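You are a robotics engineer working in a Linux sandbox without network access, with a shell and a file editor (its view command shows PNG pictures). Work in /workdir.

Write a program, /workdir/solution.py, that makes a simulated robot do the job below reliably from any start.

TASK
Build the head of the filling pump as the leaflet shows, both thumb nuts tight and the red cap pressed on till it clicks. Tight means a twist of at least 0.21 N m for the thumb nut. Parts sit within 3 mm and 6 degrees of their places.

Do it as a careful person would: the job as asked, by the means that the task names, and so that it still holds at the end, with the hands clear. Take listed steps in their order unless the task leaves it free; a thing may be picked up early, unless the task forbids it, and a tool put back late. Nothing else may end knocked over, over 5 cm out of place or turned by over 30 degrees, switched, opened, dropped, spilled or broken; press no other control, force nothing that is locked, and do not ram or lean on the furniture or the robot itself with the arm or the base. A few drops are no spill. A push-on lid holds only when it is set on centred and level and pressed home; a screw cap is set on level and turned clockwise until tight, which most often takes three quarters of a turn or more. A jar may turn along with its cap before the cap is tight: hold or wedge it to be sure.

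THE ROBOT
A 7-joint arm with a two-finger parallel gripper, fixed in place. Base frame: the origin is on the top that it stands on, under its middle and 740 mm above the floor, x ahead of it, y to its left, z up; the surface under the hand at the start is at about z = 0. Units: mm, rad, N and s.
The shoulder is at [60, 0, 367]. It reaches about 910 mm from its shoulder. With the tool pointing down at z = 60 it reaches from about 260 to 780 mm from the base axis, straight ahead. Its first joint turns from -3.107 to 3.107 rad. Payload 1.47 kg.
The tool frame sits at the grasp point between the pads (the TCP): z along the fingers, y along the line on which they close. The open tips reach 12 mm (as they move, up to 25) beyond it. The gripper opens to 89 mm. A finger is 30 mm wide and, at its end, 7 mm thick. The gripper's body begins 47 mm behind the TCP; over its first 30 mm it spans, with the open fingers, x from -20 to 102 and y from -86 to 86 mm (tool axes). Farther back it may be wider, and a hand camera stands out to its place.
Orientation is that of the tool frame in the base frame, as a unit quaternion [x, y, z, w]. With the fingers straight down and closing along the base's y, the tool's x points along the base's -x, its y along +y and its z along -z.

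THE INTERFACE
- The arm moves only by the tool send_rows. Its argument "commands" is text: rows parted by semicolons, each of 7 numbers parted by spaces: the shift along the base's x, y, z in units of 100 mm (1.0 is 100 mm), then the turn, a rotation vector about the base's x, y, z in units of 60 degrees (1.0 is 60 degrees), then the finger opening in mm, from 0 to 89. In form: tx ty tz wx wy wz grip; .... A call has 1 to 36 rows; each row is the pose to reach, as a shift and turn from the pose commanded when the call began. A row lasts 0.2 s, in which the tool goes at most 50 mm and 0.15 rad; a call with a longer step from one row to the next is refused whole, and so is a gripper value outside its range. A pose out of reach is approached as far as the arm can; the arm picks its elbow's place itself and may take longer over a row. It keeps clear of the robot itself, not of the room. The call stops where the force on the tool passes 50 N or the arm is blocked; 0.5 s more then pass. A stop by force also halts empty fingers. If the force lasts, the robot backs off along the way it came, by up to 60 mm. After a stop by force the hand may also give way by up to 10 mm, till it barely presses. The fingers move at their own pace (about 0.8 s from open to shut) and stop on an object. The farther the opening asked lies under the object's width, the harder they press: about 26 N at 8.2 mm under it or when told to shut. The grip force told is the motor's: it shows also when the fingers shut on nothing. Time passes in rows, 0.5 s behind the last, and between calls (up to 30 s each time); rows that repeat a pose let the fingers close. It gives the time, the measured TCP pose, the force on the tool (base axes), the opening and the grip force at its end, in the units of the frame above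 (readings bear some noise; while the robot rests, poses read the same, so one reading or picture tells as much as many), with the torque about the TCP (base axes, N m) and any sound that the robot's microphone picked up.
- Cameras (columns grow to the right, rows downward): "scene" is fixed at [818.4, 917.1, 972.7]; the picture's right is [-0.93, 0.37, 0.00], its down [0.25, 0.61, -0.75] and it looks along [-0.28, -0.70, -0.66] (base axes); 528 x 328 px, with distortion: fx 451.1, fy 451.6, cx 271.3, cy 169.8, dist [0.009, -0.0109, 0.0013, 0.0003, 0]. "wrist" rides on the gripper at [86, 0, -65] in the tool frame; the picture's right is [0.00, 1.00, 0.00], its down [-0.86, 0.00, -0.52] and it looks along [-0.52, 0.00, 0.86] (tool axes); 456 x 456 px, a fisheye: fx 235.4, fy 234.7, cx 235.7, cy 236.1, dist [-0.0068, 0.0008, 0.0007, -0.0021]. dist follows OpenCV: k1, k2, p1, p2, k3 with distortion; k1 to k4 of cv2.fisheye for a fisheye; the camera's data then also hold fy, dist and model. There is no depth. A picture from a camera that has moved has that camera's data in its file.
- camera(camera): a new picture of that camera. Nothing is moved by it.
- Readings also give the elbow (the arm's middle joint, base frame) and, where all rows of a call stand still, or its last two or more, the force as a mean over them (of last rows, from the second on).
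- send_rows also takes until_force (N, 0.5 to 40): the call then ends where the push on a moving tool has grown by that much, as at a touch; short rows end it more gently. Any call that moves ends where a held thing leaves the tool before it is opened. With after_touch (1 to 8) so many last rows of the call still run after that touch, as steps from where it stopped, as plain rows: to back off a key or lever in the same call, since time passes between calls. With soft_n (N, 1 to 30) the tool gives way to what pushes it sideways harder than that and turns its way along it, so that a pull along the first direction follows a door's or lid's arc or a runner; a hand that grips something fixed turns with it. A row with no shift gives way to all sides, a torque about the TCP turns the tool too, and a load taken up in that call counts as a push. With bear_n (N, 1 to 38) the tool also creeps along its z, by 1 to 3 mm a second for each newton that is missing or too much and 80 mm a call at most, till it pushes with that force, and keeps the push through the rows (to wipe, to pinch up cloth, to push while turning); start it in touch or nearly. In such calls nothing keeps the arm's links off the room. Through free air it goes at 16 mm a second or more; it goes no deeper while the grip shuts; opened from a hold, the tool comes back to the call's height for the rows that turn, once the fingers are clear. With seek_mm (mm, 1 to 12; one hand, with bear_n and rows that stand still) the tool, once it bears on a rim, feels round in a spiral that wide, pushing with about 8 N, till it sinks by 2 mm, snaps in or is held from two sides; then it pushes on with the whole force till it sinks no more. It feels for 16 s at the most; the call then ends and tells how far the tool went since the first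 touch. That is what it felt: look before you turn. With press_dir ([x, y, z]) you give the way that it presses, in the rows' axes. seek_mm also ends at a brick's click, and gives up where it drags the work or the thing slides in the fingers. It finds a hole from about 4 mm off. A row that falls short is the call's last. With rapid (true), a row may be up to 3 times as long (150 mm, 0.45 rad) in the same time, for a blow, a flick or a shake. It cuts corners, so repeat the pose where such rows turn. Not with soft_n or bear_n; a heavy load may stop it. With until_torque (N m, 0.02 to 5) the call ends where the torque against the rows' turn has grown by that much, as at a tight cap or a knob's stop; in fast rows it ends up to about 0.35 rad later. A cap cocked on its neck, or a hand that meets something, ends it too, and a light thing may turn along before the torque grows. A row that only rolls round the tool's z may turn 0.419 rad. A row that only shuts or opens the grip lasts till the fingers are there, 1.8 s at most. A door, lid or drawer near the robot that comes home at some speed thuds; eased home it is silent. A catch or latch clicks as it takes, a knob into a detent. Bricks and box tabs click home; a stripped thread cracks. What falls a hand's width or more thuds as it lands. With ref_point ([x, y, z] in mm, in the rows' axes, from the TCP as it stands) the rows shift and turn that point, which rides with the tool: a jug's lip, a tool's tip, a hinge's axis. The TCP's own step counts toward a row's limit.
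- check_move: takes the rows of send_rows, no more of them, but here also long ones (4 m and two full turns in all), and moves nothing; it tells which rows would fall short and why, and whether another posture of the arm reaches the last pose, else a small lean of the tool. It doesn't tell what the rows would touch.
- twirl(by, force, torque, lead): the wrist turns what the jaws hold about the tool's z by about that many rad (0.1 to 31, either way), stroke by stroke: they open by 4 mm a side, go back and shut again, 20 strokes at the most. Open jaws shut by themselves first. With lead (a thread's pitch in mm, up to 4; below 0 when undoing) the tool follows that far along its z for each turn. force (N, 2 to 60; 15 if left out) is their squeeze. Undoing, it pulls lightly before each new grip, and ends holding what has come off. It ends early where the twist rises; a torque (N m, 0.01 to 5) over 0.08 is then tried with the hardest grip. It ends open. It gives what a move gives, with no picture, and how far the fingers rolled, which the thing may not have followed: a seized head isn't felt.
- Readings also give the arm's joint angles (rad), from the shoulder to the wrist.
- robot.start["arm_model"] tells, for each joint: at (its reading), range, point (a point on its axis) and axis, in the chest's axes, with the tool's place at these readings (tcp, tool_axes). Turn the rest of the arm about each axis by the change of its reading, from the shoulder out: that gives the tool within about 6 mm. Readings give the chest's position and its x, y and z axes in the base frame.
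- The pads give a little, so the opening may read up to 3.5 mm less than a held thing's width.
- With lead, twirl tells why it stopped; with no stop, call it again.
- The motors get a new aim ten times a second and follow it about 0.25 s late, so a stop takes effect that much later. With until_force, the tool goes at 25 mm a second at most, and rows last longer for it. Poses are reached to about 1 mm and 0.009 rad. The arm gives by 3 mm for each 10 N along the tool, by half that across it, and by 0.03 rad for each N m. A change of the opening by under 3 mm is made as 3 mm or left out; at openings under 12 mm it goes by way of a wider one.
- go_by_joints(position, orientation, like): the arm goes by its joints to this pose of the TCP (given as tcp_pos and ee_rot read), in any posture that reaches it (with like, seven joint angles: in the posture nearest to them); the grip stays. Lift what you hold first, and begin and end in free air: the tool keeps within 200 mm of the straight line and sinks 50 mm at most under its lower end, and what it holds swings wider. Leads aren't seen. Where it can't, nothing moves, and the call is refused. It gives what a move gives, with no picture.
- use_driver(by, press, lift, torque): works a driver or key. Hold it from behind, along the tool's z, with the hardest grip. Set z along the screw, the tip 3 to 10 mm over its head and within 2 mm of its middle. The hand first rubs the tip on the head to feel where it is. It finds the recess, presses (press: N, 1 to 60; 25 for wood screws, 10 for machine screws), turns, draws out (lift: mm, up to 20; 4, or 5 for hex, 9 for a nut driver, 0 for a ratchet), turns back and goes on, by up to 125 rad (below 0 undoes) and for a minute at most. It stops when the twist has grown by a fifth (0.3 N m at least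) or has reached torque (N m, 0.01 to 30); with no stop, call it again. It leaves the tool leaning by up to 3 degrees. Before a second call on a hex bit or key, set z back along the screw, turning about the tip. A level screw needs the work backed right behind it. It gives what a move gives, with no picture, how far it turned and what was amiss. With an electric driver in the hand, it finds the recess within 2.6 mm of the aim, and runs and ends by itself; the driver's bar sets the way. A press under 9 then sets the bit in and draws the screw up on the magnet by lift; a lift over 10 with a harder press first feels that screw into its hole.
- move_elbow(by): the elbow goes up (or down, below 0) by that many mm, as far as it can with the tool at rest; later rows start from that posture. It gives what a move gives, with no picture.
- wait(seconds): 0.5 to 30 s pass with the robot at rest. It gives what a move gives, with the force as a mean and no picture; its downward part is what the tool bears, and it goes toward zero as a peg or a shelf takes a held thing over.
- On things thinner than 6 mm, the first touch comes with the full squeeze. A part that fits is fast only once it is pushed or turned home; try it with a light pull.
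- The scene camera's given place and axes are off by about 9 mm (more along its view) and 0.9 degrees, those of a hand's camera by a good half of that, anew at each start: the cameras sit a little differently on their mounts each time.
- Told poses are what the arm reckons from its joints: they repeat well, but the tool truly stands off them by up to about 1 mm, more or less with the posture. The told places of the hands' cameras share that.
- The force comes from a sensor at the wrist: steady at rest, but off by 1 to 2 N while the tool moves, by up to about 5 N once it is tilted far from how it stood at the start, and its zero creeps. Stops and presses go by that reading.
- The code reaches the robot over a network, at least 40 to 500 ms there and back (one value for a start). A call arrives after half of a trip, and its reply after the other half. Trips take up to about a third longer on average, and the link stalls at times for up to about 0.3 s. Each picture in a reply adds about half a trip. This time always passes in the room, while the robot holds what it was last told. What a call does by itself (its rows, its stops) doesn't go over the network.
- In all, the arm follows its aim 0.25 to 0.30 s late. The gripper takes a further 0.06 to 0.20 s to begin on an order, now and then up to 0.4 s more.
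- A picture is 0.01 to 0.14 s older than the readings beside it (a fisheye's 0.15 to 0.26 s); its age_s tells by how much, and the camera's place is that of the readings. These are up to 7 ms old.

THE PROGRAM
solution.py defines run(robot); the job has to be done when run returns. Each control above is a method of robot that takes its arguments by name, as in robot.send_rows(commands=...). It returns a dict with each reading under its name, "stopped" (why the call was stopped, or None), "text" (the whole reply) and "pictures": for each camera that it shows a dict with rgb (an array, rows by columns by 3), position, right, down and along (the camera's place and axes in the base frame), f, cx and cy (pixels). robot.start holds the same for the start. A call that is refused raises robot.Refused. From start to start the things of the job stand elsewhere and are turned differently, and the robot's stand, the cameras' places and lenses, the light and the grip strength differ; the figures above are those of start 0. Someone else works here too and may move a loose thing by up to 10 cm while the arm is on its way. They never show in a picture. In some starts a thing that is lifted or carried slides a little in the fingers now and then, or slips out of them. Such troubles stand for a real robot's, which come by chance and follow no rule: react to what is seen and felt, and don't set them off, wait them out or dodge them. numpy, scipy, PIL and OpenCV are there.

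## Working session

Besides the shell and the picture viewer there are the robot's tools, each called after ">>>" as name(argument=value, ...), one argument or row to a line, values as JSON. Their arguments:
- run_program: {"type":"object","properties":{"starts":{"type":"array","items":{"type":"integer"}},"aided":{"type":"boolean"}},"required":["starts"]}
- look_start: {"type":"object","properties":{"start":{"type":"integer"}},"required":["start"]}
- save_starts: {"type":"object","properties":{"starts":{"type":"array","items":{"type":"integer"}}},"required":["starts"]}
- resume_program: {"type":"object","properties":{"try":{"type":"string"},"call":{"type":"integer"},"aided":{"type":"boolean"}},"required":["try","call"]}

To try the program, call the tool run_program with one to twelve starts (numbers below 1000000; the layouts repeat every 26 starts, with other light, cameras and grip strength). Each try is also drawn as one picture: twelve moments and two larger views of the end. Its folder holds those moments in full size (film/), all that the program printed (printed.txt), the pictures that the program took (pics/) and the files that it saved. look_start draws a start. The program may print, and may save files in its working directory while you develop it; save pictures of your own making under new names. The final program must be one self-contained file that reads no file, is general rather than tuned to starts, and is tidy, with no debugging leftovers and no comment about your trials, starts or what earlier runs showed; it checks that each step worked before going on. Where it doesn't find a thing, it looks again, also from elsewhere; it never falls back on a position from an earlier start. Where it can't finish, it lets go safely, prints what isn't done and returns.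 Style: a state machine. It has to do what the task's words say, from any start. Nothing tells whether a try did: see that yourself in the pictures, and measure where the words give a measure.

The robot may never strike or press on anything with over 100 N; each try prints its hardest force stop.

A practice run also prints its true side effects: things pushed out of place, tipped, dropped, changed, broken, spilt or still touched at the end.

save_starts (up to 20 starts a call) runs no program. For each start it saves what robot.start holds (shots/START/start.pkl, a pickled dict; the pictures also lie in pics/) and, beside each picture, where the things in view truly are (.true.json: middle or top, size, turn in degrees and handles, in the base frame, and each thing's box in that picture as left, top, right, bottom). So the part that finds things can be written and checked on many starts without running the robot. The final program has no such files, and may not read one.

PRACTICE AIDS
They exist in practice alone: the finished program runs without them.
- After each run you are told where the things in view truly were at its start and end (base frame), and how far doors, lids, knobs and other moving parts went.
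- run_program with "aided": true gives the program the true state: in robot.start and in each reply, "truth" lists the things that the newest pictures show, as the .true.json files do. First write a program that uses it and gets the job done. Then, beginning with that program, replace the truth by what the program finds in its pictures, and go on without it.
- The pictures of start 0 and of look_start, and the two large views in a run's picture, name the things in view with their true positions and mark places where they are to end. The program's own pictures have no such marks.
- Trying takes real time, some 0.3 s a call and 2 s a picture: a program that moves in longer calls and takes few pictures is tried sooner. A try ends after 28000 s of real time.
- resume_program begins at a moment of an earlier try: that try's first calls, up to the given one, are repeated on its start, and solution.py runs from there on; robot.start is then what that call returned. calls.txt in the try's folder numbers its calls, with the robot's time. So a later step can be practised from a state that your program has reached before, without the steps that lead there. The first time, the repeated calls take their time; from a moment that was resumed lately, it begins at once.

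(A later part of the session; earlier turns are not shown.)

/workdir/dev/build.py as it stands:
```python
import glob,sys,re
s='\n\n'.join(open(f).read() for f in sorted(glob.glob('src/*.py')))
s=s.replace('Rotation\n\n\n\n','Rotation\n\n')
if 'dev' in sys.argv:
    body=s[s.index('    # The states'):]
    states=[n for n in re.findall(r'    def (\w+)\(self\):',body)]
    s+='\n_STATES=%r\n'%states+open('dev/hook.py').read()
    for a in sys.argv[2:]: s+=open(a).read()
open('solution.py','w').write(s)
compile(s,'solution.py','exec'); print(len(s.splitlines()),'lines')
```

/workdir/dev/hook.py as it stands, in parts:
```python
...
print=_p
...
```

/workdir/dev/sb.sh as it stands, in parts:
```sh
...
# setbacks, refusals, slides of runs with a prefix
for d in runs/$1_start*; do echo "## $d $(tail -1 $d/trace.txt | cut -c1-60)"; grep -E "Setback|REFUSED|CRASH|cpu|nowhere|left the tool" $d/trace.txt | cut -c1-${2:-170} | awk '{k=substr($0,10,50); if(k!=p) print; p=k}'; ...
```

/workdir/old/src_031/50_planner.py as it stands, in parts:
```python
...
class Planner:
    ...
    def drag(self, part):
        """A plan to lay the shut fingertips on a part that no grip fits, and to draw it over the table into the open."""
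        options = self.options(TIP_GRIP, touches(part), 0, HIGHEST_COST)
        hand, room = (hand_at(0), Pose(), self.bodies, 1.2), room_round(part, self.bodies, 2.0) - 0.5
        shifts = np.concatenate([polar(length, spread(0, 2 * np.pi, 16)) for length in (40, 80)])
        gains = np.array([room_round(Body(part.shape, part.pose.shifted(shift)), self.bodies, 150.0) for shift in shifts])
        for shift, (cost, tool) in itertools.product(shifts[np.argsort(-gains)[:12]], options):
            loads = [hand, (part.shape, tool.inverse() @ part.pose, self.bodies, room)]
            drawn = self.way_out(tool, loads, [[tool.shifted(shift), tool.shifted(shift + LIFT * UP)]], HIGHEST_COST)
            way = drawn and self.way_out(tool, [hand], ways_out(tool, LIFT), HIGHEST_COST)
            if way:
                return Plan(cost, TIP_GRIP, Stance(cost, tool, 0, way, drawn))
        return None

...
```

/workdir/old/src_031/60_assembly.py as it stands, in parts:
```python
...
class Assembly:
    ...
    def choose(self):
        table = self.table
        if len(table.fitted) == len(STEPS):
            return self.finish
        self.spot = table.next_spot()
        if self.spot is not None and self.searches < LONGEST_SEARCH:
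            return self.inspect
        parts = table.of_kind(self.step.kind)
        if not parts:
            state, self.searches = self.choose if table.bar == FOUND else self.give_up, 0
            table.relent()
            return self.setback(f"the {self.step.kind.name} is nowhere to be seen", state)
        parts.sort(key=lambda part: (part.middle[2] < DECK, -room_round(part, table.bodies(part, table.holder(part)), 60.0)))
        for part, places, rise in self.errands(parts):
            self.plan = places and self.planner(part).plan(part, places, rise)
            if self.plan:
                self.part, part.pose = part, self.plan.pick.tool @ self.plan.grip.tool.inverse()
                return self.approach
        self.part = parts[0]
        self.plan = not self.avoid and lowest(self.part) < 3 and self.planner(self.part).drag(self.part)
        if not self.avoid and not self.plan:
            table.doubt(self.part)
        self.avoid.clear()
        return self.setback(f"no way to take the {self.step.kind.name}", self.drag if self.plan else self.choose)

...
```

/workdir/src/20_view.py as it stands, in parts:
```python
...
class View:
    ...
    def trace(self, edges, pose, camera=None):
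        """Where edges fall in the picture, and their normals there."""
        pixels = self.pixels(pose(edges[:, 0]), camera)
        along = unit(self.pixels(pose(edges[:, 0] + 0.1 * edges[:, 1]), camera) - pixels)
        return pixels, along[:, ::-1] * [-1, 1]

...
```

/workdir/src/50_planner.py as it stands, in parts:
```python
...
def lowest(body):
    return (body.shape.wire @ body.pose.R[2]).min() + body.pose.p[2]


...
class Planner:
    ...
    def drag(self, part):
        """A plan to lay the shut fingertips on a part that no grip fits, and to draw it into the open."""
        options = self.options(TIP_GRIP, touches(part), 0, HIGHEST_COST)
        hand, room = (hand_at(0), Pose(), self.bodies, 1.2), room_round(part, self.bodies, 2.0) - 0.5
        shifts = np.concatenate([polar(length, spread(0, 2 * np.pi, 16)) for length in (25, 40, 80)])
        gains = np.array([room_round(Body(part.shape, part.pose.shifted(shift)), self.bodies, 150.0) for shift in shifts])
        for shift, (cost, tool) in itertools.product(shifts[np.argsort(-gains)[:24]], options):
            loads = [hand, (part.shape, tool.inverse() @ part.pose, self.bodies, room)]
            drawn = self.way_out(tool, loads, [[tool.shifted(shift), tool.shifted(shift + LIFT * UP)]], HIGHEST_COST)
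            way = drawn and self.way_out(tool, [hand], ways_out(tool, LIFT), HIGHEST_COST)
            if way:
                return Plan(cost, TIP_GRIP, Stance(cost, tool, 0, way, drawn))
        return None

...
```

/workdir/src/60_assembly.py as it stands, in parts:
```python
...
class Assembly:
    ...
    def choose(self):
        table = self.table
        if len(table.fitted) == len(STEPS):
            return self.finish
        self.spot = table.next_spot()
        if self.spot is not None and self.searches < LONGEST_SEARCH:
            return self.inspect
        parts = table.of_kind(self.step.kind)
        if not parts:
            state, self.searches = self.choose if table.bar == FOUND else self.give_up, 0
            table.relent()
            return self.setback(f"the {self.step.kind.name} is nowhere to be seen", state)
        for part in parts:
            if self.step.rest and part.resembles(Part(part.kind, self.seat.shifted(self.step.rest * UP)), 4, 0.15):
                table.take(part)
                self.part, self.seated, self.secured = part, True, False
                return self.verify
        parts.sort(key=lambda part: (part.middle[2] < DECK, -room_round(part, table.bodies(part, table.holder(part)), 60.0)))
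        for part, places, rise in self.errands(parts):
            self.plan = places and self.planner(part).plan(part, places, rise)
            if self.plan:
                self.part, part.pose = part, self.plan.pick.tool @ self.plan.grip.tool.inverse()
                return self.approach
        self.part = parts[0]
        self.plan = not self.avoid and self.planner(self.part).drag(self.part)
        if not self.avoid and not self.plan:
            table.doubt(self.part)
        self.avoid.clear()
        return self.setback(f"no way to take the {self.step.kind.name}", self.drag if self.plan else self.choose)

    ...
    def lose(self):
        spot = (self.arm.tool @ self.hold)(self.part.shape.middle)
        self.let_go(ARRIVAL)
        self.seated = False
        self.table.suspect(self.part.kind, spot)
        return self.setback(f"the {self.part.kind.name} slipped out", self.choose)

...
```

```bash
cd /workdir; grep -E "Setback|CRASH|REFUSED|add |== drag|limit|send_rows|cost|spot \[4[89]|truth" runs/033_start181/trace.txt | cut -c1-180 | head -70
```

```text
 11  153    spot [491 31 81] sight r pin 0.36 [490 31 81] l90 off (1, 0) | r pin 0.34 [491 31 81] l90 off (1, 0) | r pin -0.02 [415 201 22] l0 off (195, 90)
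 11  153    truth ('r pin', (491.0, 31.0, 80.0), 90)
 11  153    add roller pin [490 31 81] zaxis [-0.9 0.4 0.0] b 0.24
 11  153    roller pin [666.0 20.2 26.0] cost 0.88 tilt 0 tips [0.0 0.0 20.0] w 10 ways 1 1 q [0.04 0.68 -0.01 1.63 0.01 0.84 -0.08]
 29  200    send_rows until=6 soft_=2 [481.2 13.9 128.2] F [0.3 -1.8 4.8] T [-0.100 0.040 0.010] gap 10.0 27.4    
 30  201    send_rows until=6 soft_=2 [481.1 13.3 125.3] F [1.3 -3.9 1.6] T [-0.060 0.020 0.010] gap 10.0 27.6    
 31  202    send_rows until=6 soft_=2 [480.9 13.4 122.1] F [1.7 -3.4 1.2] T [-0.150 0.000 0.000] gap 10.0 28.0    
 32  204    send_rows until=4 soft_=2 [481.0 13.6 119.1] F [0.6 -0.8 1.0] T [0.000 0.010 0.000] gap 10.0 28.5 stopped in row 6:    
 35  208    roller pin [659.4 -19.3 26.0] cost 0.85 tilt 0 tips [0.0 0.0 20.0] w 10 ways 1 1 q [-0.03 0.66 -0.00 1.66 0.00 0.82 0.13]
 52  244    send_rows until=6 soft_=2 [491.6 -29.1 127.5] F [2.7 0.4 -0.2] T [0.080 0.070 0.000] gap 10.0 27.8    
 53  245    send_rows until=6 soft_=2 [491.5 -29.2 124.1] F [2.6 0.2 -0.4] T [0.030 -0.010 0.000] gap 10.0 28.2    
 54  246    send_rows until=4 soft_=2 [491.8 -29.1 120.2] F [0.9 0.2 0.8] T [0.080 0.030 0.000] gap 10.0 28.3 stopped in row 5:    
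 57  250    roller [429.7 72.6 11.0] cost 1.07 tilt 0 tips [-0.0 6.0 4.5] w 26 ways 1 1 q [0.17 0.12 0.04 2.60 -0.01 0.42 -2.14]
 72  291    send_rows until=4 [642.9 168.0 29.7] F [0.5 -0.3 0.6] T [0.050 0.050 0.010] gap 25.1 24.9 stopped in row 25:   
 74  295 Setback: the roller had to be set aside
 74  295 Setback: no way to take the roller pin
 74  295 == drag 2 tcp [643 168 120]
 79  314    send_rows until=4 [505.3 24.4 109.2] F [0.3 -0.4 0.8] T [0.060 0.100 0.000] gap 0.0 19.6 stopped in row 8:    
 93  343    truth ('r pin', (497.0, 30.0, 80.0), 90)
104  369    spot [490 31 81] sight r pin 0.30 [497 27 81] l90 off (3, 0) | r pin 0.26 [497 31 81] l90 off (1, 0) | r pin 0.21 [494 27 89] l64 off (10, 26)
104  369    truth ('r pin', (497.0, 30.0, 80.0), 90)
117  397    truth ('r pin', (497.0, 30.0, 80.0), 90)
129  420    truth ('r pin', (497.0, 30.0, 80.0), 90)
129  420    add roller pin [645 -166 12] zaxis [0.5 0.8 0.3] b 0.26
129  420 Setback: no way to take the roller pin
141  456    truth ('r pin', (497.0, 30.0, 80.0), 90)
141  456 Setback: the roller pin is nowhere to be seen
153  476    truth ('r pin', (497.0, 30.0, 80.0), 90)
153  476    add roller pin [642 -159 19] zaxis [0.3 0.7 0.7] b 0.23
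153  476    roller pin [642.0 -158.7 18.6] cost 2.66 tilt 50 tips [-0.0 9.3 29.6] w 10 ways 3 1 q [0.09 1.13 -0.07 0.98 -0.61 1.63 -2.68]
165  504 Setback: the roller pin has gone
178  528    truth ('r pin', (497.0, 30.0, 80.0), 90)
178  528    add roller pin [655 -155 15] zaxis [0.6 0.7 0.5] b 0.16
178  528 Setback: no way to take the roller pin
189  566    truth ('r pin', (497.0, 30.0, 80.0), 90)
189  566    add roller pin [645 -159 16] zaxis [0.2 0.7 0.7] b 0.24
189  566    roller pin [645.1 -159.4 15.9] cost 2.65 tilt 48 tips [-0.0 13.8 29.6] w 10 ways 2 1 q [0.13 1.08 -0.10 1.07 -0.62 1.50 -2.70]
199  593 Setback: the roller pin has gone
212  612    truth ('r pin', (497.0, 30.0, 80.0), 90)
224  635    truth ('r pin', (497.0, 30.0, 80.0), 90)
224  635 Setback: the roller pin is nowhere to be seen
```

```bash
cd /workdir; python - <<'E'
def sub(f,a,b,n=1):
    s=open(f).read(); assert s.count(a)==n,(f,a,s.count(a))
    open(f,'w').write(s.replace(a,b))
sub('src/50_planner.py','for length in (25, 40, 80)])','for length in (40, 80)])')
sub('src/50_planner.py','np.argsort(-gains)[:24]]','np.argsort(-gains)[:12]]')
sub('src/50_planner.py','and to draw it into the open','and to draw it over the table into the open')
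sub('src/60_assembly.py','not self.avoid and self.planner','not self.avoid and lowest(self.part) < 3 and self.planner')
import glob
for f in sorted(glob.glob('runs/*/trace.txt')):
    T=open(f).read().splitlines(); st=''; lastdrop=-99; picked=None
    for i,l in enumerate(T):
        w=l.split()
        if len(w)>3 and w[2]=='==': 
            prev=st; st=w[3]
            if st=='carry': picked=(float(w[1]),' '.join(w[6:9]))
        if 'DROP' in l: lastdrop=i
        if 'slipped out' in l and i-lastdrop>12 and '031_start187' not in f:
            left=[x for x in T[max(0,i-8):i] if 'left the tool' in x]
            print(f[5:-10],l.split('Setback: the ')[1][:-12],'| prev',prev,'| picked',picked,'|',' '.join(left[-1].split()[1:6]) if left else '')
E
```

```text
012_start33 thumb nut | prev carry | picked (562.0, '[214 192 128]') | 564 go_by_joints {} [213.4 191.8
013_start56 rotor star | prev carry | picked (366.0, '[736 142 130]') | 369 go_by_joints [650.6 90.6 194.1]
016_start79 rotor star | prev carry | picked (386.0, '[832 78 78]') | 386 send_rows [831.5 77.8 78.3]
016_start79 cover | prev carry | picked (572.0, '[294 -378 127]') | 576 go_by_joints [335.2 -316.7 185.5]
016_start80 roller pin slipped out o | prev insert | picked (123.0, '[540 82 145]') | 129 send_rows until=6 [350.1 -99.5
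016_start81 rotor star | prev set_down | picked (337.0, '[239 686 129]') | 489 send_rows until=6 [201.9 512.8
016_start97 roller | prev carry | picked (260.0, '[300 -32 124]') | 262 go_by_joints [309.0 -27.2 128.8]
016_start97 curved track | prev carry | picked (498.0, '[559 -178 160]') | 503 go_by_joints [552.3 -65.0 242.2]
017_start104 roller pin slipped out o | prev insert | picked (131.0, '[638 124 144]') | 138 send_rows until=6 [409.5 14.9
017_start104 tube guide | prev carry | picked (704.0, '[546 345 130]') | 704 send_rows [545.8 345.4 129.7]
017_start105 tube guide | prev set_down | picked (914.0, '[352 59 122]') | 921 send_rows until=6 [643.4 92.4
017_start109 roller | prev carry | picked (380.0, '[426 112 124]') | 382 go_by_joints [429.7 89.3 135.0]
017_start110 roller pin | prev carry | picked (110.0, '[337 271 146]') | 110 send_rows [337.0 271.3 145.9]
017_start113 roller | prev carry | picked (779.0, '[456 -189 128]') | 779 send_rows [455.7 -188.9 127.7]
018_start119 thumb nut | prev set_down | picked (1194.0, '[4 -321 122]') | 1232 send_rows until=4 [79.6 -318.2
018_start120 roller pin | prev carry | picked (104.0, '[463 442 144]') | 108 go_by_joints [346.7 167.0 229.0]
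018_start120 roller pin | prev carry | picked (235.0, '[462 402 144]') | 237 go_by_joints [466.0 361.7 168.0]
018_start120 rotor star | prev carry | picked (470.0, '[162 327 74]') | 470 send_rows [161.6 326.6 74.3]
018_start123 roller pin | prev carry | picked (134.0, '[315 227 144]') | 138 go_by_joints [388.1 187.3 192.1]
018_start123 roller pin | prev carry | picked (332.0, '[419 164 152]') | 332 send_rows [419.0 163.5 152.5]
020_start145 curved track | prev carry | picked (593.0, '[188 -136 160]') | 596 go_by_joints [400.5 -158.7 248.4]
020_start150 rotor star | prev set_down | picked (451.0, '[319 260 134]') | 463 send_rows until=4 [468.2 346.5
020_start151 curved track | prev carry | picked (406.0, '[173 -179 159]') | 406 send_rows [173.1 -178.9 158.9]
020_start151 red cap | prev carry | picked (1143.0, '[31 -371 125]') | 1143 send_rows [31.2 -371.1 124.8]
022_start145 curved track | prev carry | picked (681.0, '[433 -261 172]') | 681 send_rows [433.4 -261.1 171.6]
022_start145 curved track | prev carry | picked (772.0, '[396 -382 130]') | 772 send_rows [396.0 -381.6 129.8]
027_start153 rotor star | prev carry | picked (315.0, '[84 384 73]') | 315 send_rows [83.7 384.1 72.7]
027_start153 rotor star | prev carry | picked (365.0, '[89 381 129]') | 371 go_by_joints [212.4 333.2 186.2]
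027_start158 roller | prev carry | picked (251.0, '[635 114 124]') | 251 send_rows [634.8 113.8 124.2]
027_start161 curved track | prev carry | picked (352.0, '[214 -181 155]') | 352 send_rows [213.7 -181.3 154.9]
029_start165 roller pin | prev carry | picked (608.0, '[558 184 132]') | 610 go_by_joints [480.7 47.7 180.8]
029_start165 curved track | prev carry | picked (1169.0, '[213 -258 116]') | 1169 send_rows [213.0 -257.8 115.8]
029_start168 rotor star | prev carry | picked (604.0, '[63 388 89]') | 604 send_rows [63.1 388.4 89.1]
029_start169 roller pin | prev carry | picked (738.0, '[344 -94 152]') | 738 send_rows [344.2 -94.1 152.2]
029_start169 roller pin | prev carry | picked (838.0, '[435 144 124]') | 845 go_by_joints [447.9 -17.0 154.4]
029_start171 roller pin | prev set_down | picked (553.0, '[409 -83 204]') | 
029_start171 rotor star | prev insert | picked (811.0, '[602 250 128]') | 
029_start171 rotor star | prev insert | picked (1082.0, '[230 -76 131]') | 
029_start172 roller pin | prev carry | picked (164.0, '[456 361 144]') | 166 go_by_joints [391.7 204.1 221.4]
029_start172 curved track | prev carry | picked (467.0, '[279 -16 110]') | 467 send_rows [279.4 -15.8 110.4]
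029_start174 tube guide | prev carry | picked (666.0, '[200 526 129]') | 670 go_by_joints [237.9 287.9 241.9]
029_start174 tube guide | prev park | picked (754.0, '[49 321 131]') | 757 go_by_joints [142.3 482.1 131.9]
029_start174 tube guide | prev carry | picked (834.0, '[3 451 122]') | 834 send_rows [2.7 450.7 121.5]
031_start176 roller pin | prev carry | picked (199.0, '[317 264 144]') | 201 go_by_joints [316.7 264.3 144.0]
031_start176 thumb nut | prev carry | picked (809.0, '[391 -424 71]') | 809 send_rows [391.2 -424.5 70.9]
031_start176 thumb nut | prev carry | picked (1054.0, '[546 -349 124]') | 1058 go_by_joints [384.6 -31.2 214.4]
031_start177 thumb nut | prev set_down | picked (1855.0, '[301 -228 129]') | 1877 send_rows until=6 [251.3 -277.0
031_start178 roller pin | prev carry | picked (199.0, '[739 140 95]') | 199 send_rows [738.7 139.7 94.6]
031_start181 roller pin | prev carry | picked (79.0, '[673 60 144]') | 84 go_by_joints [502.0 20.5 228.8]
031_start182 roller | prev carry | picked (427.0, '[568 -70 124]') | 434 go_by_joints [552.1 -65.6 230.2]
```

```bash
cd /workdir; cp -r src old/src_034; python dev/build.py; python dev/lint.py | tail; python dev/build.py dev dev/drops.py
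```

```text
2005 lines
undefined names ['np']
undefined attrs ['start', 'COARSE']
unused []
long []
2142 lines
```

>>> run_program(
  starts=[188,189,190,191,192,193,194,195,196,197,198,199],
  aided=true,
)

```text
start 188: the program ran to its end; ended at 1608 s after 585 calls; force stops 0; side effects: none; picture: runs/034_start188/film.png
truly, at the start (base frame, mm): roller pin middle [325.0, 307.0, 26.0], turned -74.0 degrees; pump roller middle [426.0, 1.0, 11.0], turned -24.0 degrees; roller pin middle [336.0, 269.0, 26.0], turned -74.0 degrees; pump roller middle [133.0, 576.0, 11.0], turned -52.0 degrees; roller pin middle [347.0, 231.0, 26.0], turned -74.0 degrees; pump roller middle [253.0, 218.0, 11.0], turned -12.0 degrees; rotor star middle [429.0, 367.0, 9.0], turned 129.0 degrees; curved track middle [186.0, -169.0, 29.0], turned -122.0 degrees; tube guide middle [117.0, 290.0, 21.0], turned -44.0 degrees; pump cover middle [376.0, -142.0, 10.0], turned 93.0 degrees; thumb nut middle [521.0, -261.0, 8.0], turned -104.0 degrees; thumb nut middle [345.0, -289.0, 8.0], turned -37.0 degrees; shaft cap middle [469.0, -342.0, 10.0], turned -87.0 degrees; pin block middle [336.0, 269.0, 8.0], turned -74.0 degrees
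truly, at the end (base frame, mm): pump roller middle [319.0, 77.0, 97.0], turned -33.0 degrees; roller pin middle [318.0, 122.0, 97.0], turned -147.0 degrees; pump roller middle [279.0, 101.0, 97.0], turned 5.0 degrees; roller pin middle [318.0, 77.0, 97.0], turned 145.0 degrees; pump roller middle [318.0, 123.0, 97.0], turned -28.0 degrees; rotor star middle [298.0, 100.0, 117.0], turned -90.0 degrees; curved track middle [328.0, 101.0, 99.0], turned 90.0 degrees; tube guide middle [240.0, 99.0, 91.0], turned -90.0 degrees; pump cover middle [306.0, 100.0, 138.0], turned -90.0 degrees; thumb nut middle [305.0, 166.0, 142.0], turned -74.0 degrees; thumb nut middle [305.0, 34.0, 142.0], turned -1.0 degrees; shaft cap middle [305.0, 100.0, 146.0], turned -29.0 degrees; pin block middle [332.0, 265.0, 8.0], turned -74.0 degrees; leaflet middle [571.0, 62.0, 133.0], turned -92.0 degrees
585 1608 The pump head is built. | real 2574 cpu 323 | setbacks 7

start 189: the program ran to its end; ended at 1333 s after 530 calls; force stops 0; side effects: none; picture: runs/034_start189/film.png
truly, at the start (base frame, mm): roller pin middle [380.0, 398.0, 26.0], turned -83.0 degrees; pump roller middle [478.0, 278.0, 11.0], turned 84.0 degrees; roller pin middle [385.0, 358.0, 26.0], turned -83.0 degrees; pump roller middle [522.0, 467.0, 11.0], turned -67.0 degrees; roller pin middle [390.0, 318.0, 26.0], turned -83.0 degrees; pump roller middle [484.0, 172.0, 11.0], turned -37.0 degrees; rotor star middle [483.0, 362.0, 9.0], turned -34.0 degrees; curved track middle [327.0, -77.0, 29.0], turned -99.0 degrees; tube guide middle [308.0, 653.0, 21.0], turned -50.0 degrees; pump cover middle [550.0, -189.0, 10.0], turned -76.0 degrees; thumb nut middle [221.0, 183.0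, 8.0], turned -165.0 degrees; thumb nut middle [464.0, 65.0, 8.0], turned -85.0 degrees; shaft cap middle [428.0, -261.0, 10.0], turned 98.0 degrees; leaflet middle [654.0, 156.0, 133.0], turned -88.0 degrees
truly, at the end (base frame, mm): roller pin middle [368.0, 173.0, 97.0], turned -75.0 degrees; pump roller middle [368.0, 127.0, 97.0], turned -33.0 degrees; roller pin middle [368.0, 127.0, 97.0], turned 168.0 degrees; pump roller middle [329.0, 150.0, 97.0], turned 69.0 degrees; pump roller middle [368.0, 173.0, 97.0], turned -26.0 degrees; rotor star middle [358.0, 144.0, 117.0], turned 30.0 degrees; curved track middle [378.0, 150.0, 99.0], turned -90.0 degrees; tube guide middle [291.0, 150.0, 91.0], turned -90.0 degrees; pump cover middle [355.0, 150.0, 138.0], turned 90.0 degrees; thumb nut middle [355.0, 216.0, 142.0], turned 104.0 degrees; thumb nut middle [355.0, 84.0, 142.0], turned -77.0 degrees; shaft cap middle [355.0, 150.0, 146.0], turned 149.0 degrees; pin block middle [385.0, 358.0, 8.0], turned -83.0 degrees; leaflet middle [654.0, 156.0, 133.0], turned -88.0 degrees
530 1333 The pump head is built. | real 2281 cpu 287 | setbacks 5

start 190: the program ran to its end; ended at 1095 s after 442 calls; force stops 0; side effects: none; picture: runs/034_start190/film.png
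truly, at the start (base frame, mm): roller pin middle [632.0, 157.0, 26.0], turned -131.0 degrees; pump roller middle [555.0, -34.0, 11.0], turned -140.0 degrees; roller pin middle [605.0, 127.0, 26.0], turned -131.0 degrees; pump roller middle [596.0, 321.0, 11.0], turned -36.0 degrees; roller pin middle [579.0, 97.0, 26.0], turned -131.0 degrees; pump roller middle [786.0, 94.0, 11.0], turned 83.0 degrees; rotor star middle [492.0, 308.0, 9.0], turned -71.0 degrees; curved track middle [155.0, -180.0, 29.0], turned -158.0 degrees; tube guide middle [690.0, 55.0, 21.0], turned 24.0 degrees; pump cover middle [349.0, -286.0, 10.0], turned -140.0 degrees; thumb nut middle [201.0, -416.0, 8.0], turned 7.0 degrees; thumb nut middle [298.0, -420.0, 8.0], turned -1.0 degrees; shaft cap middle [175.0, -334.0, 10.0], turned 104.0 degrees; pin block middle [605.0, 127.0, 8.0], turned -131.0 degrees
truly, at the end (base frame, mm): roller pin middle [421.0, -100.0, 97.0], turned 104.0 degrees; pump roller middle [453.0, -67.0, 97.0], turned -156.0 degrees; roller pin middle [453.0, -67.0, 97.0], turned -114.0 degrees; pump roller middle [409.0, -56.0, 97.0], turned 68.0 degrees; pump roller middle [421.0, -100.0, 97.0], turned -28.0 degrees; rotor star middle [423.0, -69.0, 117.0], turned -136.0 degrees; curved track middle [444.0, -90.0, 99.0], turned -135.0 degrees; tube guide middle [383.0, -29.0, 91.0], turned 45.0 degrees; pump cover middle [429.0, -74.0, 138.0], turned -135.0 degrees; thumb nut middle [474.0, -27.0, 142.0], turned 47.0 degrees; thumb nut middle [381.0, -121.0, 142.0], turned 8.0 degrees; shaft cap middle [428.0, -74.0, 146.0], turned 119.0 degrees; leaflet middle [641.0, -270.0, 133.0], turned -138.0 degrees; pin block middle [606.0, 125.0, 8.0], turned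 -132.0 degrees
442 1095 The pump head is built. | real 1832 cpu 154 | setbacks 3

start 191: the program ran to its end; ended at 1450 s after 638 calls; force stops 0; side effects: none; picture: runs/034_start191/film.png
truly, at the start (base frame, mm): roller pin middle [422.0, 223.0, 26.0], turned -73.0 degrees; pump roller middle [214.0, 149.0, 11.0], turned 95.0 degrees; roller pin middle [434.0, 184.0, 26.0], turned -73.0 degrees; pump roller middle [520.0, -121.0, 11.0], turned -90.0 degrees; roller pin middle [445.0, 146.0, 26.0], turned -73.0 degrees; pump roller middle [344.0, 131.0, 11.0], turned -63.0 degrees; rotor star middle [512.0, 364.0, 9.0], turned -27.0 degrees; curved track middle [187.0, -265.0, 29.0], turned -78.0 degrees; tube guide middle [186.0, 426.0, 21.0], turned 170.0 degrees; pump cover middle [416.0, -349.0, 10.0], turned -68.0 degrees; thumb nut middle [244.0, -44.0, 8.0], turned -106.0 degrees; thumb nut middle [270.0, -357.0, 8.0], turned -97.0 degrees; shaft cap middle [552.0, -377.0, 10.0], turned 152.0 degrees; leaflet middle [647.0, -66.0, 133.0], turned -90.0 degrees; pin block middle [434.0, 184.0, 8.0], turned -73.0 degrees
truly, at the end (base frame, mm): roller pin middle [368.0, -28.0, 97.0], turned -45.0 degrees; pump roller middle [329.0, -49.0, 97.0], turned 60.0 degrees; roller pin middle [368.0, -72.0, 97.0], turned 150.0 degrees; pump roller middle [368.0, -27.0, 97.0], turned 151.0 degrees; pump roller middle [368.0, -72.0, 97.0], turned -169.0 degrees; rotor star middle [358.0, -56.0, 117.0], turned 30.0 degrees; curved track middle [378.0, -50.0, 99.0], turned -90.0 degrees; tube guide middle [291.0, -50.0, 91.0], turned -90.0 degrees; pump cover middle [356.0, -49.0, 138.0], turned -90.0 degrees; thumb nut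 middle [355.0, -116.0, 142.0], turned -164.0 degrees; thumb nut middle [355.0, 16.0, 142.0], turned -64.0 degrees; shaft cap middle [355.0, -50.0, 146.0], turned 170.0 degrees; leaflet middle [647.0, -66.0, 133.0], turned -90.0 degrees; pin block middle [434.0, 184.0, 8.0], turned -73.0 degrees
638 1450 The pump head is built. | real 2353 cpu 232 | setbacks 9

start 192: the program ran to its end; ended at 2493 s after 931 calls; force stops 0; side effects: none; picture: runs/034_start192/film.png
truly, at the start (base frame, mm): roller pin middle [651.0, 132.0, 26.0], turned -135.0 degrees; pump roller middle [527.0, 183.0, 11.0], turned 139.0 degrees; roller pin middle [623.0, 103.0, 26.0], turned -135.0 degrees; pump roller middle [767.0, 78.0, 11.0], turned 139.0 degrees; roller pin middle [594.0, 75.0, 26.0], turned -135.0 degrees; pump roller middle [688.0, 290.0, 11.0], turned -179.0 degrees; rotor star middle [602.0, -18.0, 9.0], turned 145.0 degrees; curved track middle [209.0, -167.0, 29.0], turned -141.0 degrees; tube guide middle [459.0, 111.0, 21.0], turned -35.0 degrees; pump cover middle [286.0, -287.0, 10.0], turned -129.0 degrees; thumb nut middle [165.0, -411.0, 8.0], turned -39.0 degrees; thumb nut middle [38.0, -258.0, 8.0], turned -120.0 degrees; shaft cap middle [329.0, -455.0, 10.0], turned 145.0 degrees; leaflet middle [599.0, -311.0, 133.0], turned -134.0 degrees; pin block middle [623.0, 103.0, 8.0], turned -135.0 degrees
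truly, at the end (base frame, mm): pump roller middle [420.0, -99.0, 97.0], turned 8.0 degrees; roller pin middle [453.0, -67.0, 97.0], turned -124.0 degrees; pump roller middle [453.0, -67.0, 97.0], turned 160.0 degrees; roller pin middle [421.0, -99.0, 97.0], turned 104.0 degrees; pump roller middle [409.0, -56.0, 97.0], turned -74.0 degrees; rotor star middle [434.0, -72.0, 117.0], turned 106.0 degrees; curved track middle [444.0, -90.0, 99.0], turned -135.0 degrees; tube guide middle [382.0, -29.0, 91.0], turned 45.0 degrees; pump cover middle [429.0, -74.0, 138.0], turned -135.0 degrees; thumb nut middle [474.0, -27.0, 142.0], turned -39.0 degrees; thumb nut middle [381.0, -121.0, 142.0], turned -117.0 degrees; shaft cap middle [428.0, -74.0, 146.0], turned -179.0 degrees; leaflet middle [605.0, -317.0, 133.0], turned -136.0 degrees; pin block middle [623.0, 101.0, 8.0], turned -136.0 degrees
931 2492 The pump head is built. | real 3751 cpu 695 | setbacks 22

start 193: the program ran to its end; ended at 1589 s after 546 calls; force stops 0; side effects: none; picture: runs/034_start193/film.png
truly, at the start (base frame, mm): pump roller middle [727.0, 95.0, 11.0], turned -67.0 degrees; pump roller middle [692.0, 409.0, 11.0], turned 143.0 degrees; pump roller middle [435.0, 165.0, 11.0], turned 48.0 degrees; rotor star middle [635.0, 287.0, 9.0], turned 96.0 degrees; curved track middle [265.0, 25.0, 29.0], turned -111.0 degrees; tube guide middle [642.0, 147.0, 21.0], turned 83.0 degrees; pump cover middle [316.0, -443.0, 10.0], turned -128.0 degrees; thumb nut middle [410.0, -109.0, 8.0], turned -37.0 degrees; thumb nut middle [258.0, -191.0, 8.0], turned -139.0 degrees; shaft cap middle [137.0, -252.0, 10.0], turned 102.0 degrees
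truly, at the end (base frame, mm): pump roller middle [524.0, 4.0, 97.0], turned -37.0 degrees; pump roller middle [492.0, -29.0, 97.0], turned 8.0 degrees; pump roller middle [481.0, 14.0, 97.0], turned 180.0 degrees; rotor star middle [505.0, -2.0, 117.0], turned 106.0 degrees; curved track middle [515.0, -19.0, 99.0], turned -135.0 degrees; tube guide middle [454.0, 42.0, 91.0], turned 45.0 degrees; pump cover middle [499.0, -2.0, 138.0], turned 45.0 degrees; thumb nut middle [452.0, -50.0, 142.0], turned -80.0 degrees; thumb nut middle [545.0, 43.0, 142.0], turned -124.0 degrees; shaft cap middle [499.0, -3.0, 146.0], turned 137.0 degrees; pin block middle [661.0, -10.0, 8.0], turned -146.0 degrees; leaflet middle [675.0, -222.0, 133.0], turned -137.0 degrees
546 1589 The pump head is built. | real 2512 cpu 242 | setbacks 6

start 194: the program ran to its end; ended at 1108 s after 481 calls; force stops 0; side effects: none; picture: runs/034_start194/film.png
truly, at the start (base frame, mm): roller pin middle [181.0, 420.0, 26.0], turned -52.0 degrees; pump roller middle [152.0, 330.0, 11.0], turned 105.0 degrees; roller pin middle [205.0, 388.0, 26.0], turned -52.0 degrees; pump roller middle [46.0, 617.0, 11.0], turned -65.0 degrees; pump roller middle [363.0, 346.0, 11.0], turned -41.0 degrees; rotor star middle [71.0, 378.0, 9.0], turned -3.0 degrees; curved track middle [300.0, -66.0, 29.0], turned -84.0 degrees; tube guide middle [146.0, 513.0, 21.0], turned -90.0 degrees; pump cover middle [510.0, 89.0, 10.0], turned -68.0 degrees; thumb nut middle [686.0, 15.0, 8.0], turned 106.0 degrees; thumb nut middle [464.0, -135.0, 8.0], turned -67.0 degrees; shaft cap middle [590.0, -83.0, 10.0], turned -94.0 degrees; pin block middle [205.0, 388.0, 8.0], turned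 -52.0 degrees
truly, at the end (base frame, mm): roller pin middle [260.0, 365.0, 5.0], turned 6.0 degrees; pump roller middle [152.0, 330.0, 11.0], turned 105.0 degrees; roller pin middle [268.0, 198.0, 97.0], turned -86.0 degrees; pump roller middle [46.0, 617.0, 11.0], turned -65.0 degrees; roller pin middle [224.0, 342.0, 21.0], turned -52.0 degrees; pump roller middle [363.0, 346.0, 11.0], turned -41.0 degrees; rotor star middle [71.0, 378.0, 9.0], turned -3.0 degrees; curved track middle [300.0, -66.0, 29.0], turned -84.0 degrees; tube guide middle [146.0, 513.0, 21.0], turned -90.0 degrees; pump cover middle [510.0, 89.0, 10.0], turned -68.0 degrees; thumb nut middle [686.0, 15.0, 8.0], turned 106.0 degrees; thumb nut middle [464.0, -135.0, 8.0], turned -67.0 degrees; shaft cap middle [590.0, -83.0, 10.0], turned -94.0 degrees; pin block middle [206.0, 388.0, 8.0], turned -52.0 degrees; leaflet middle [499.0, 424.0, 133.0], turned -42.0 degrees
481 1108 Not done, still to be fitted: roller pin, roller pin, roller, roller, roller, rotor star, curved track, tube guide, cover, thumb nut, thumb nut, red cap | real 1773 cpu 263 | setbacks 22

start 195: the program ran to its end; ended at 1282 s after 528 calls; force stops 0; side effects: none; picture: runs/034_start195/film.png
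truly, at the start (base frame, mm): roller pin middle [312.0, 160.0, 26.0], turned -96.0 degrees; pump roller middle [248.0, 55.0, 11.0], turned 163.0 degrees; roller pin middle [308.0, 121.0, 26.0], turned -96.0 degrees; pump roller middle [413.0, 25.0, 11.0], turned -90.0 degrees; roller pin middle [304.0, 81.0, 26.0], turned -96.0 degrees; pump roller middle [256.0, 262.0, 11.0], turned -157.0 degrees; rotor star middle [321.0, 369.0, 9.0], turned 148.0 degrees; curved track middle [342.0, -581.0, 29.0], turned -61.0 degrees; tube guide middle [451.0, 265.0, 21.0], turned -66.0 degrees; pump cover middle [386.0, -298.0, 10.0], turned -64.0 degrees; thumb nut middle [520.0, -482.0, 8.0], turned -168.0 degrees; thumb nut middle [175.0, -401.0, 8.0], turned 90.0 degrees; shaft cap middle [204.0, -339.0, 10.0], turned -142.0 degrees; pin block middle [308.0, 121.0, 8.0], turned -96.0 degrees
truly, at the end (base frame, mm): pump roller middle [318.0, -123.0, 97.0], turned 33.0 degrees; roller pin middle [318.0, -123.0, 97.0], turned -165.0 degrees; pump roller middle [318.0, -77.0, 97.0], turned -35.0 degrees; roller pin middle [318.0, -78.0, 97.0], turned -46.0 degrees; pump roller middle [279.0, -100.0, 97.0], turned 120.0 degrees; rotor star middle [298.0, -101.0, 117.0], turned -90.0 degrees; curved track middle [328.0, -101.0, 99.0], turned -90.0 degrees; tube guide middle [241.0, -100.0, 91.0], turned -90.0 degrees; pump cover middle [306.0, -100.0, 138.0], turned -90.0 degrees; thumb nut middle [305.0, -34.0, 142.0], turned -154.0 degrees; thumb nut middle [305.0, -166.0, 142.0], turned 109.0 degrees; shaft cap middle [305.0, -100.0, 146.0], turned -91.0 degrees; pin block middle [308.0, 120.0, 8.0], turned -96.0 degrees; leaflet middle [605.0, -188.0, 133.0],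 turned -89.0 degrees
528 1282 The pump head is built. | real 2070 cpu 180 | setbacks 4

start 196: the program ran to its end; ended at 1211 s after 480 calls; force stops 0; side effects: none; picture: runs/034_start196/film.png
truly, at the start (base frame, mm): roller pin middle [396.0, 296.0, 26.0], turned -91.0 degrees; pump roller middle [481.0, 230.0, 11.0], turned -40.0 degrees; roller pin middle [395.0, 256.0, 26.0], turned -91.0 degrees; pump roller middle [236.0, 420.0, 11.0], turned -37.0 degrees; roller pin middle [395.0, 216.0, 26.0], turned -91.0 degrees; pump roller middle [468.0, 175.0, 11.0], turned -4.0 degrees; rotor star middle [478.0, 350.0, 9.0], turned -78.0 degrees; curved track middle [267.0, -228.0, 29.0], turned -84.0 degrees; tube guide middle [192.0, 295.0, 21.0], turned 93.0 degrees; pump cover middle [416.0, -169.0, 10.0], turned -73.0 degrees; thumb nut middle [154.0, -89.0, 8.0], turned -65.0 degrees; thumb nut middle [485.0, -301.0, 8.0], turned -1.0 degrees; shaft cap middle [582.0, -245.0, 10.0], turned 46.0 degrees; leaflet middle [636.0, 24.0, 133.0], turned -94.0 degrees
truly, at the end (base frame, mm): pump roller middle [368.0, 27.0, 97.0], turned -145.0 degrees; pump roller middle [329.0, 51.0, 97.0], turned 52.0 degrees; roller pin middle [368.0, 72.0, 97.0], turned -58.0 degrees; pump roller middle [368.0, 73.0, 97.0], turned 41.0 degrees; rotor star middle [358.0, 56.0, 117.0], turned 150.0 degrees; curved track middle [378.0, 50.0, 99.0], turned -90.0 degrees; tube guide middle [291.0, 50.0, 91.0], turned 90.0 degrees; pump cover middle [355.0, 50.0, 138.0], turned -90.0 degrees; thumb nut middle [355.0, -16.0, 142.0], turned -99.0 degrees; thumb nut middle [355.0, 116.0, 142.0], turned 15.0 degrees; shaft cap middle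 [355.0, 50.0, 146.0], turned 61.0 degrees; leaflet middle [636.0, 24.0, 133.0], turned -94.0 degrees; pin block middle [394.0, 257.0, 8.0], turned -91.0 degrees
480 1211 The pump head is built. | real 1957 cpu 158 | setbacks 4

start 197: the program ran to its end; ended at 1313 s after 559 calls; force stops 0; side effects: none; picture: runs/034_start197/film.png
truly, at the start (base frame, mm): roller pin middle [580.0, 113.0, 26.0], turned -99.0 degrees; pump roller middle [719.0, 86.0, 11.0], turned 156.0 degrees; roller pin middle [574.0, 73.0, 26.0], turned -99.0 degrees; pump roller middle [602.0, -89.0, 11.0], turned -151.0 degrees; roller pin middle [568.0, 34.0, 26.0], turned -99.0 degrees; pump roller middle [536.0, -173.0, 11.0], turned -83.0 degrees; rotor star middle [600.0, 250.0, 9.0], turned 69.0 degrees; curved track middle [156.0, -110.0, 29.0], turned -140.0 degrees; tube guide middle [495.0, 201.0, 21.0], turned 126.0 degrees; pump cover middle [310.0, -306.0, 10.0], turned -41.0 degrees; thumb nut middle [100.0, -329.0, 8.0], turned 3.0 degrees; thumb nut middle [42.0, -291.0, 8.0], turned -46.0 degrees; shaft cap middle [210.0, -418.0, 10.0], turned 87.0 degrees; leaflet middle [651.0, -279.0, 133.0], turned -133.0 degrees; pin block middle [574.0, 73.0, 8.0], turned -99.0 degrees
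truly, at the end (base frame, mm): pump roller middle [375.0, -92.0, 97.0], turned -69.0 degrees; pump roller middle [386.0, -135.0, 97.0], turned 89.0 degrees; roller pin middle [418.0, -103.0, 97.0], turned -48.0 degrees; pump roller middle [418.0, -103.0, 97.0], turned -13.0 degrees; rotor star middle [399.0, -108.0, 117.0], turned 105.0 degrees; curved track middle [409.0, -125.0, 99.0], turned -135.0 degrees; tube guide middle [347.0, -64.0, 91.0], turned -135.0 degrees; pump cover middle [394.0, -110.0, 138.0], turned 45.0 degrees; thumb nut middle [346.0, -156.0, 142.0], turned 42.0 degrees; thumb nut middle [439.0, -63.0, 142.0], turned -2.0 degrees; shaft cap middle [392.0, -110.0, 146.0], turned 137.0 degrees; leaflet middle [651.0, -279.0, 133.0], turned -133.0 degrees; pin block middle [574.0, 72.0, 8.0], turned -99.0 degrees
559 1313 The pump head is built. | real 2190 cpu 216 | setbacks 7

start 198: the program ran to its end; ended at 1804 s after 742 calls; force stops 0; side effects: none; picture: runs/034_start198/film.png
truly, at the start (base frame, mm): roller pin middle [462.0, 442.0, 26.0], turned -93.0 degrees; pump roller middle [170.0, 150.0, 11.0], turned -70.0 degrees; roller pin middle [459.0, 402.0, 26.0], turned -93.0 degrees; pump roller middle [474.0, 106.0, 11.0], turned 159.0 degrees; roller pin middle [457.0, 362.0, 26.0], turned -93.0 degrees; pump roller middle [386.0, 420.0, 11.0], turned 15.0 degrees; rotor star middle [151.0, 325.0, 9.0], turned -100.0 degrees; curved track middle [254.0, -10.0, 29.0], turned -113.0 degrees; tube guide middle [462.0, 577.0, 21.0], turned -66.0 degrees; pump cover middle [431.0, -92.0, 10.0], turned -73.0 degrees; thumb nut middle [557.0, -244.0, 8.0], turned 49.0 degrees; thumb nut middle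 [173.0, -294.0, 8.0], turned -100.0 degrees; shaft cap middle [266.0, -347.0, 10.0], turned 141.0 degrees; leaflet middle [650.0, 135.0, 133.0], turned -93.0 degrees
truly, at the end (base frame, mm): roller pin middle [368.0, 172.0, 97.0], turned -78.0 degrees; pump roller middle [330.0, 150.0, 97.0], turned -56.0 degrees; roller pin middle [368.0, 127.0, 97.0], turned 149.0 degrees; pump roller middle [368.0, 173.0, 97.0], turned -147.0 degrees; roller pin middle [329.0, 150.0, 97.0], turned 32.0 degrees; pump roller middle [368.0, 127.0, 97.0], turned -92.0 degrees; rotor star middle [348.0, 150.0, 117.0], turned -90.0 degrees; curved track middle [271.0, -14.0, 36.0], turned -95.0 degrees; tube guide middle [462.0, 577.0, 21.0], turned -66.0 degrees; pump cover middle [423.0, -97.0, 10.0], turned 75.0 degrees; thumb nut middle [557.0, -244.0, 8.0], turned 49.0 degrees; thumb nut middle [173.0, -294.0, 8.0], turned -100.0 degrees; shaft cap middle [266.0, -347.0, 10.0], turned 141.0 degrees; leaflet middle [650.0, 135.0, 133.0], turned -93.0 degrees
742 1804 Not done, still to be fitted: curved track, tube guide, cover, thumb nut, thumb nut, red cap | real 3018 cpu 643 | setbacks 24

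start 199: the program ran to its end; ended at 1267 s after 488 calls; force stops 0; side effects: none; picture: runs/034_start199/film.png
truly, at the start (base frame, mm): roller pin middle [359.0, 259.0, 26.0], turned -77.0 degrees; pump roller middle [379.0, 95.0, 11.0], turned -45.0 degrees; roller pin middle [368.0, 220.0, 26.0], turned -77.0 degrees; pump roller middle [220.0, 287.0, 11.0], turned 154.0 degrees; roller pin middle [377.0, 181.0, 26.0], turned -77.0 degrees; pump roller middle [315.0, 352.0, 11.0], turned 32.0 degrees; rotor star middle [422.0, 406.0, 9.0], turned 130.0 degrees; curved track middle [188.0, -189.0, 29.0], turned -122.0 degrees; tube guide middle [452.0, 311.0, 21.0], turned 109.0 degrees; pump cover middle [584.0, -319.0, 10.0], turned 94.0 degrees; thumb nut middle [339.0, -287.0, 8.0], turned -159.0 degrees; thumb nut middle [410.0, -425.0, 8.0], turned 121.0 degrees; shaft cap middle [167.0, -445.0, 10.0], turned 11.0 degrees; leaflet middle [571.0, 43.0, 133.0], turned -86.0 degrees; pin block middle [368.0, 220.0, 8.0], turned -77.0 degrees
truly, at the end (base frame, mm): pump roller middle [367.0, -28.0, 97.0], turned 72.0 degrees; pump roller middle [330.0, -50.0, 97.0], turned 109.0 degrees; pump roller middle [368.0, -73.0, 97.0], turned -103.0 degrees; rotor star middle [358.0, -44.0, 117.0], turned 150.0 degrees; curved track middle [378.0, -50.0, 99.0], turned -90.0 degrees; tube guide middle [291.0, -50.0, 91.0], turned -90.0 degrees; pump cover middle [355.0, -49.0, 138.0], turned -90.0 degrees; thumb nut middle [355.0, -116.0, 142.0], turned -149.0 degrees; thumb nut middle [355.0, 16.0, 142.0], turned 143.0 degrees; shaft cap middle [355.0, -50.0, 146.0], turned 67.0 degrees; leaflet middle [571.0, 43.0, 133.0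], turned -86.0 degrees; pin block middle [368.0, 220.0, 8.0], turned -77.0 degrees
488 1267 The pump head is built. | real 2064 cpu 189 | setbacks 4
```

```bash
cd /workdir; grep -c CRASH runs/034_start*/trace.txt | grep -v ":0"; for s in 194; do echo "=== $s"; grep -E "DROP|Setback|CRASH|REFUSED|add |== drag|limit|truth|cost|False" runs/034_start$s/trace.txt | cut -c1-150 | tail -n +10 | head -100; done
```

```text
=== 194
 19   32    add tube guide [147 513 21] zaxis [0.0 0.0 1.0] b 0.37
 19   32    add thumb nut [685 15 8] zaxis [0.0 0.0 1.0] b 0.36
 19   32    roller pin [230.0 356.0 26.0] cost 0.90 tilt 0 tips [0.0 -6.0 22.5] w 10 ways 1 1 q [1.12 0.10 -0.01 2.53 0.00 0.51 -1.11]
 30   85    DROP roller pin carry [232 358 142]
 36   95 Setback: the roller pin slipped out
 47  114    truth ('r pin', (225.0, 336.0, 21.0), 90)
 47  114    add roller pin [220 334 20] zaxis [-0.7 -0.2 0.6] b 0.29
 47  114    roller pin [205.5 387.4 26.0] cost 0.88 tilt 0 tips [0.0 -6.0 22.5] w 10 ways 1 1 q [1.17 0.14 0.03 2.47 -0.01 0.53 -0.23]
 69  172    roller pin [181.4 419.6 26.0] cost 0.80 tilt 0 tips [0.0 0.0 20.0] w 10 ways 1 1 q [1.28 0.22 0.01 2.37 -0.00 0.55 0.11]
 80  194    DROP roller pin carry [256 375 129]
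 86  204 Setback: the roller pin slipped out
 99  228    truth ('r pin', (260.0, 365.0, 5.0), 90)
 99  228    add roller pin [261 365 5] zaxis [0.1 -1.0 0.0] b 0.41
 99  228    roller pin [220.9 335.0 20.4] cost 2.67 tilt 25 tips [-0.0 4.0 30.0] w 10 ways 1 1 q [1.40 0.06 -0.08 2.62 -0.84 0.59 -1.66]
109  261 Setback: the fingers missed the roller pin
120  283    truth ('block', (205.0, 388.0, 8.0), 0)
120  283    add pin block [206 388 8] zaxis [0.0 0.0 1.0] b 0.55
120  283    roller pin [205.8 387.6 26.0] cost 0.80 tilt 0 tips [0.0 0.0 20.0] w 10 ways 1 1 q [1.23 0.16 -0.02 2.45 0.01 0.53 0.03]
130  308 Setback: the fingers missed the roller pin
142  327    truth ('block', (205.0, 388.0, 8.0), 0)
142  327    add pin block [206 388 8] zaxis [0.0 0.0 1.0] b 0.50
142  327    roller pin [205.8 387.7 26.0] cost 0.80 tilt 0 tips [0.0 0.0 20.0] w 10 ways 1 1 q [1.21 0.16 -0.00 2.45 0.00 0.53 0.03]
151  352 Setback: the fingers missed the roller pin
162  377    truth ('block', (205.0, 388.0, 8.0), 0)
162  377    add pin block [206 388 8] zaxis [-0.0 0.0 1.0] b 0.50
162  377    roller pin [230.0 356.3 25.9] cost 0.81 tilt 0 tips [0.0 0.0 20.0] w 10 ways 1 1 q [1.15 0.11 -0.02 2.52 0.00 0.51 -0.84]
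167  398 Setback: the hand did not get to the roller pin
180  420    truth ('block', (205.0, 388.0, 8.0), 0)
180  420    add pin block [206 388 8] zaxis [0.0 0.0 1.0] b 0.51
180  420    roller pin [205.7 387.7 26.0] cost 0.80 tilt 0 tips [0.0 0.0 20.0] w 10 ways 1 1 q [1.23 0.16 -0.01 2.45 0.00 0.53 0.03]
190  446 Setback: the fingers missed the roller pin
202  466    truth ('block', (205.0, 388.0, 8.0), 0)
202  466    add pin block [205 387 8] zaxis [0.0 0.0 1.0] b 0.45
202  466    roller pin [205.5 387.5 26.0] cost 0.80 tilt 0 tips [0.0 0.0 20.0] w 10 ways 1 1 q [1.22 0.16 -0.01 2.45 0.00 0.53 0.03]
212  491 Setback: the fingers missed the roller pin
224  518    truth ('block', (205.0, 388.0, 8.0), 0)
224  518    add pin block [206 388 8] zaxis [0.0 0.0 1.0] b 0.51
224  518    roller pin [230.0 356.3 25.9] cost 0.83 tilt 0 tips [0.0 0.0 20.0] w 10 ways 1 1 q [1.07 0.11 0.06 2.52 -0.01 0.51 -1.35]
229  538 Setback: the hand did not get to the roller pin
242  561    truth ('block', (205.0, 388.0, 8.0), 0)
242  561    add pin block [206 388 8] zaxis [0.0 0.0 1.0] b 0.51
242  561    roller pin [205.7 387.7 26.0] cost 0.80 tilt 0 tips [0.0 0.0 20.0] w 10 ways 1 1 q [1.22 0.16 -0.01 2.45 0.00 0.53 0.03]
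252  587 Setback: the fingers missed the roller pin
264  610    truth ('block', (205.0, 388.0, 8.0), 0)
264  610    add pin block [206 388 8] zaxis [0.0 0.0 1.0] b 0.56
264  610    roller pin [181.4 419.5 26.0] cost 0.80 tilt 0 tips [0.0 0.0 20.0] w 10 ways 1 1 q [1.28 0.22 0.00 2.37 -0.00 0.55 0.11]
274  637 Setback: the fingers missed the roller pin
285  656    truth ('block', (205.0, 388.0, 8.0), 0)
285  656    add pin block [206 388 8] zaxis [-0.0 0.0 1.0] b 0.55
285  656    roller pin [181.3 419.4 26.0] cost 0.80 tilt 0 tips [0.0 0.0 20.0] w 10 ways 1 1 q [1.28 0.22 0.01 2.37 -0.00 0.55 0.11]
295  682 Setback: the fingers missed the roller pin
306  702    truth ('block', (205.0, 388.0, 8.0), 0)
306  702    add pin block [206 388 8] zaxis [0.0 0.0 1.0] b 0.56
306  702    roller pin [205.9 387.8 26.0] cost 0.80 tilt 0 tips [0.0 0.0 20.0] w 10 ways 1 1 q [1.24 0.16 -0.03 2.45 0.01 0.53 0.03]
316  729 Setback: the fingers missed the roller pin
329  750    truth ('block', (205.0, 388.0, 8.0), 0)
329  750    add pin block [206 388 8] zaxis [0.0 0.0 1.0] b 0.50
329  750    roller pin [205.7 387.8 26.0] cost 0.80 tilt 0 tips [0.0 0.0 20.0] w 10 ways 1 1 q [1.23 0.16 -0.01 2.45 0.00 0.53 0.03]
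339  776 Setback: the fingers missed the roller pin
339  776    roller pin [259.9 364.4 4.7] cost 4.85 tilt 10 tips [0.0 0.0 30.8] w 10 ways 1 1 q [1.15 0.32 -0.03 2.27 -0.12 0.71 -0.43]
344  788 Setback: the hand did not get to the roller pin
344  788 Setback: the roller pin is nowhere to be seen
356  806    truth ('r pin', (224.0, 342.0, 21.0), 90) ('r pin', (260.0, 365.0, 5.0), 90) ('block', (206.0, 388.0, 8.0), 0)
356  806    add pin block [206 388 8] zaxis [0.0 0.0 1.0] b 0.53
365  837    truth ('r pin', (224.0, 342.0, 21.0), 90) ('r pin', (260.0, 365.0, 5.0), 90)
365  837    add roller pin [262 365 5] zaxis [-0.2 1.0 0.0] b 0.44
365  837    roller pin [206.5 388.0 26.0] cost 0.80 tilt 0 tips [0.0 0.0 20.0] w 10 ways 1 1 q [1.25 0.16 -0.03 2.45 0.01 0.53 0.03]
376  870 Setback: the fingers missed the roller pin
389  892    truth ('block', (206.0, 388.0, 8.0), 0)
389  892    add pin block [206 388 8] zaxis [0.0 0.0 1.0] b 0.49
389  892    roller pin [205.6 387.7 26.0] cost 0.80 tilt 0 tips [0.0 0.0 20.0] w 10 ways 1 1 q [1.23 0.16 -0.02 2.45 0.01 0.53 0.03]
399  919 Setback: the fingers missed the roller pin
410  945    truth ('block', (206.0, 388.0, 8.0), 0)
410  945    add pin block [205 388 8] zaxis [0.0 0.0 1.0] b 0.49
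410  945    roller pin [229.8 356.2 26.0] cost 0.77 tilt 0 tips [0.0 0.0 22.5] w 10 ways 1 1 q [1.11 0.10 0.01 2.52 -0.00 0.52 1.52]
420  971 Setback: the fingers missed the roller pin
430  990    truth ('block', (206.0, 388.0, 8.0), 0)
430  990    add pin block [206 388 8] zaxis [0.0 0.0 1.0] b 0.51
430  990    roller pin [230.0 356.5 26.0] cost 0.77 tilt 0 tips [0.0 0.0 22.5] w 10 ways 1 1 q [1.21 0.10 -0.08 2.52 0.02 0.52 1.51]
440 1016 Setback: the fingers missed the roller pin
450 1035    truth ('block', (206.0, 388.0, 8.0), 0)
450 1035    add pin block [206 388 8] zaxis [0.0 0.0 1.0] b 0.50
450 1035    roller pin [230.0 356.4 26.0] cost 0.77 tilt 0 tips [0.0 0.0 22.5] w 10 ways 1 1 q [1.10 0.10 0.02 2.52 -0.00 0.52 1.52]
460 1060 Setback: the fingers missed the roller pin
470 1079    truth ('block', (206.0, 388.0, 8.0), 0)
470 1079    add pin block [206 388 8] zaxis [0.0 0.0 1.0] b 0.51
470 1079    roller pin [229.9 356.5 26.0] cost 0.77 tilt 0 tips [0.0 0.0 22.5] w 10 ways 1 1 q [1.12 0.10 0.01 2.52 -0.00 0.52 1.52]
480 1104 Setback: the fingers missed the roller pin
```

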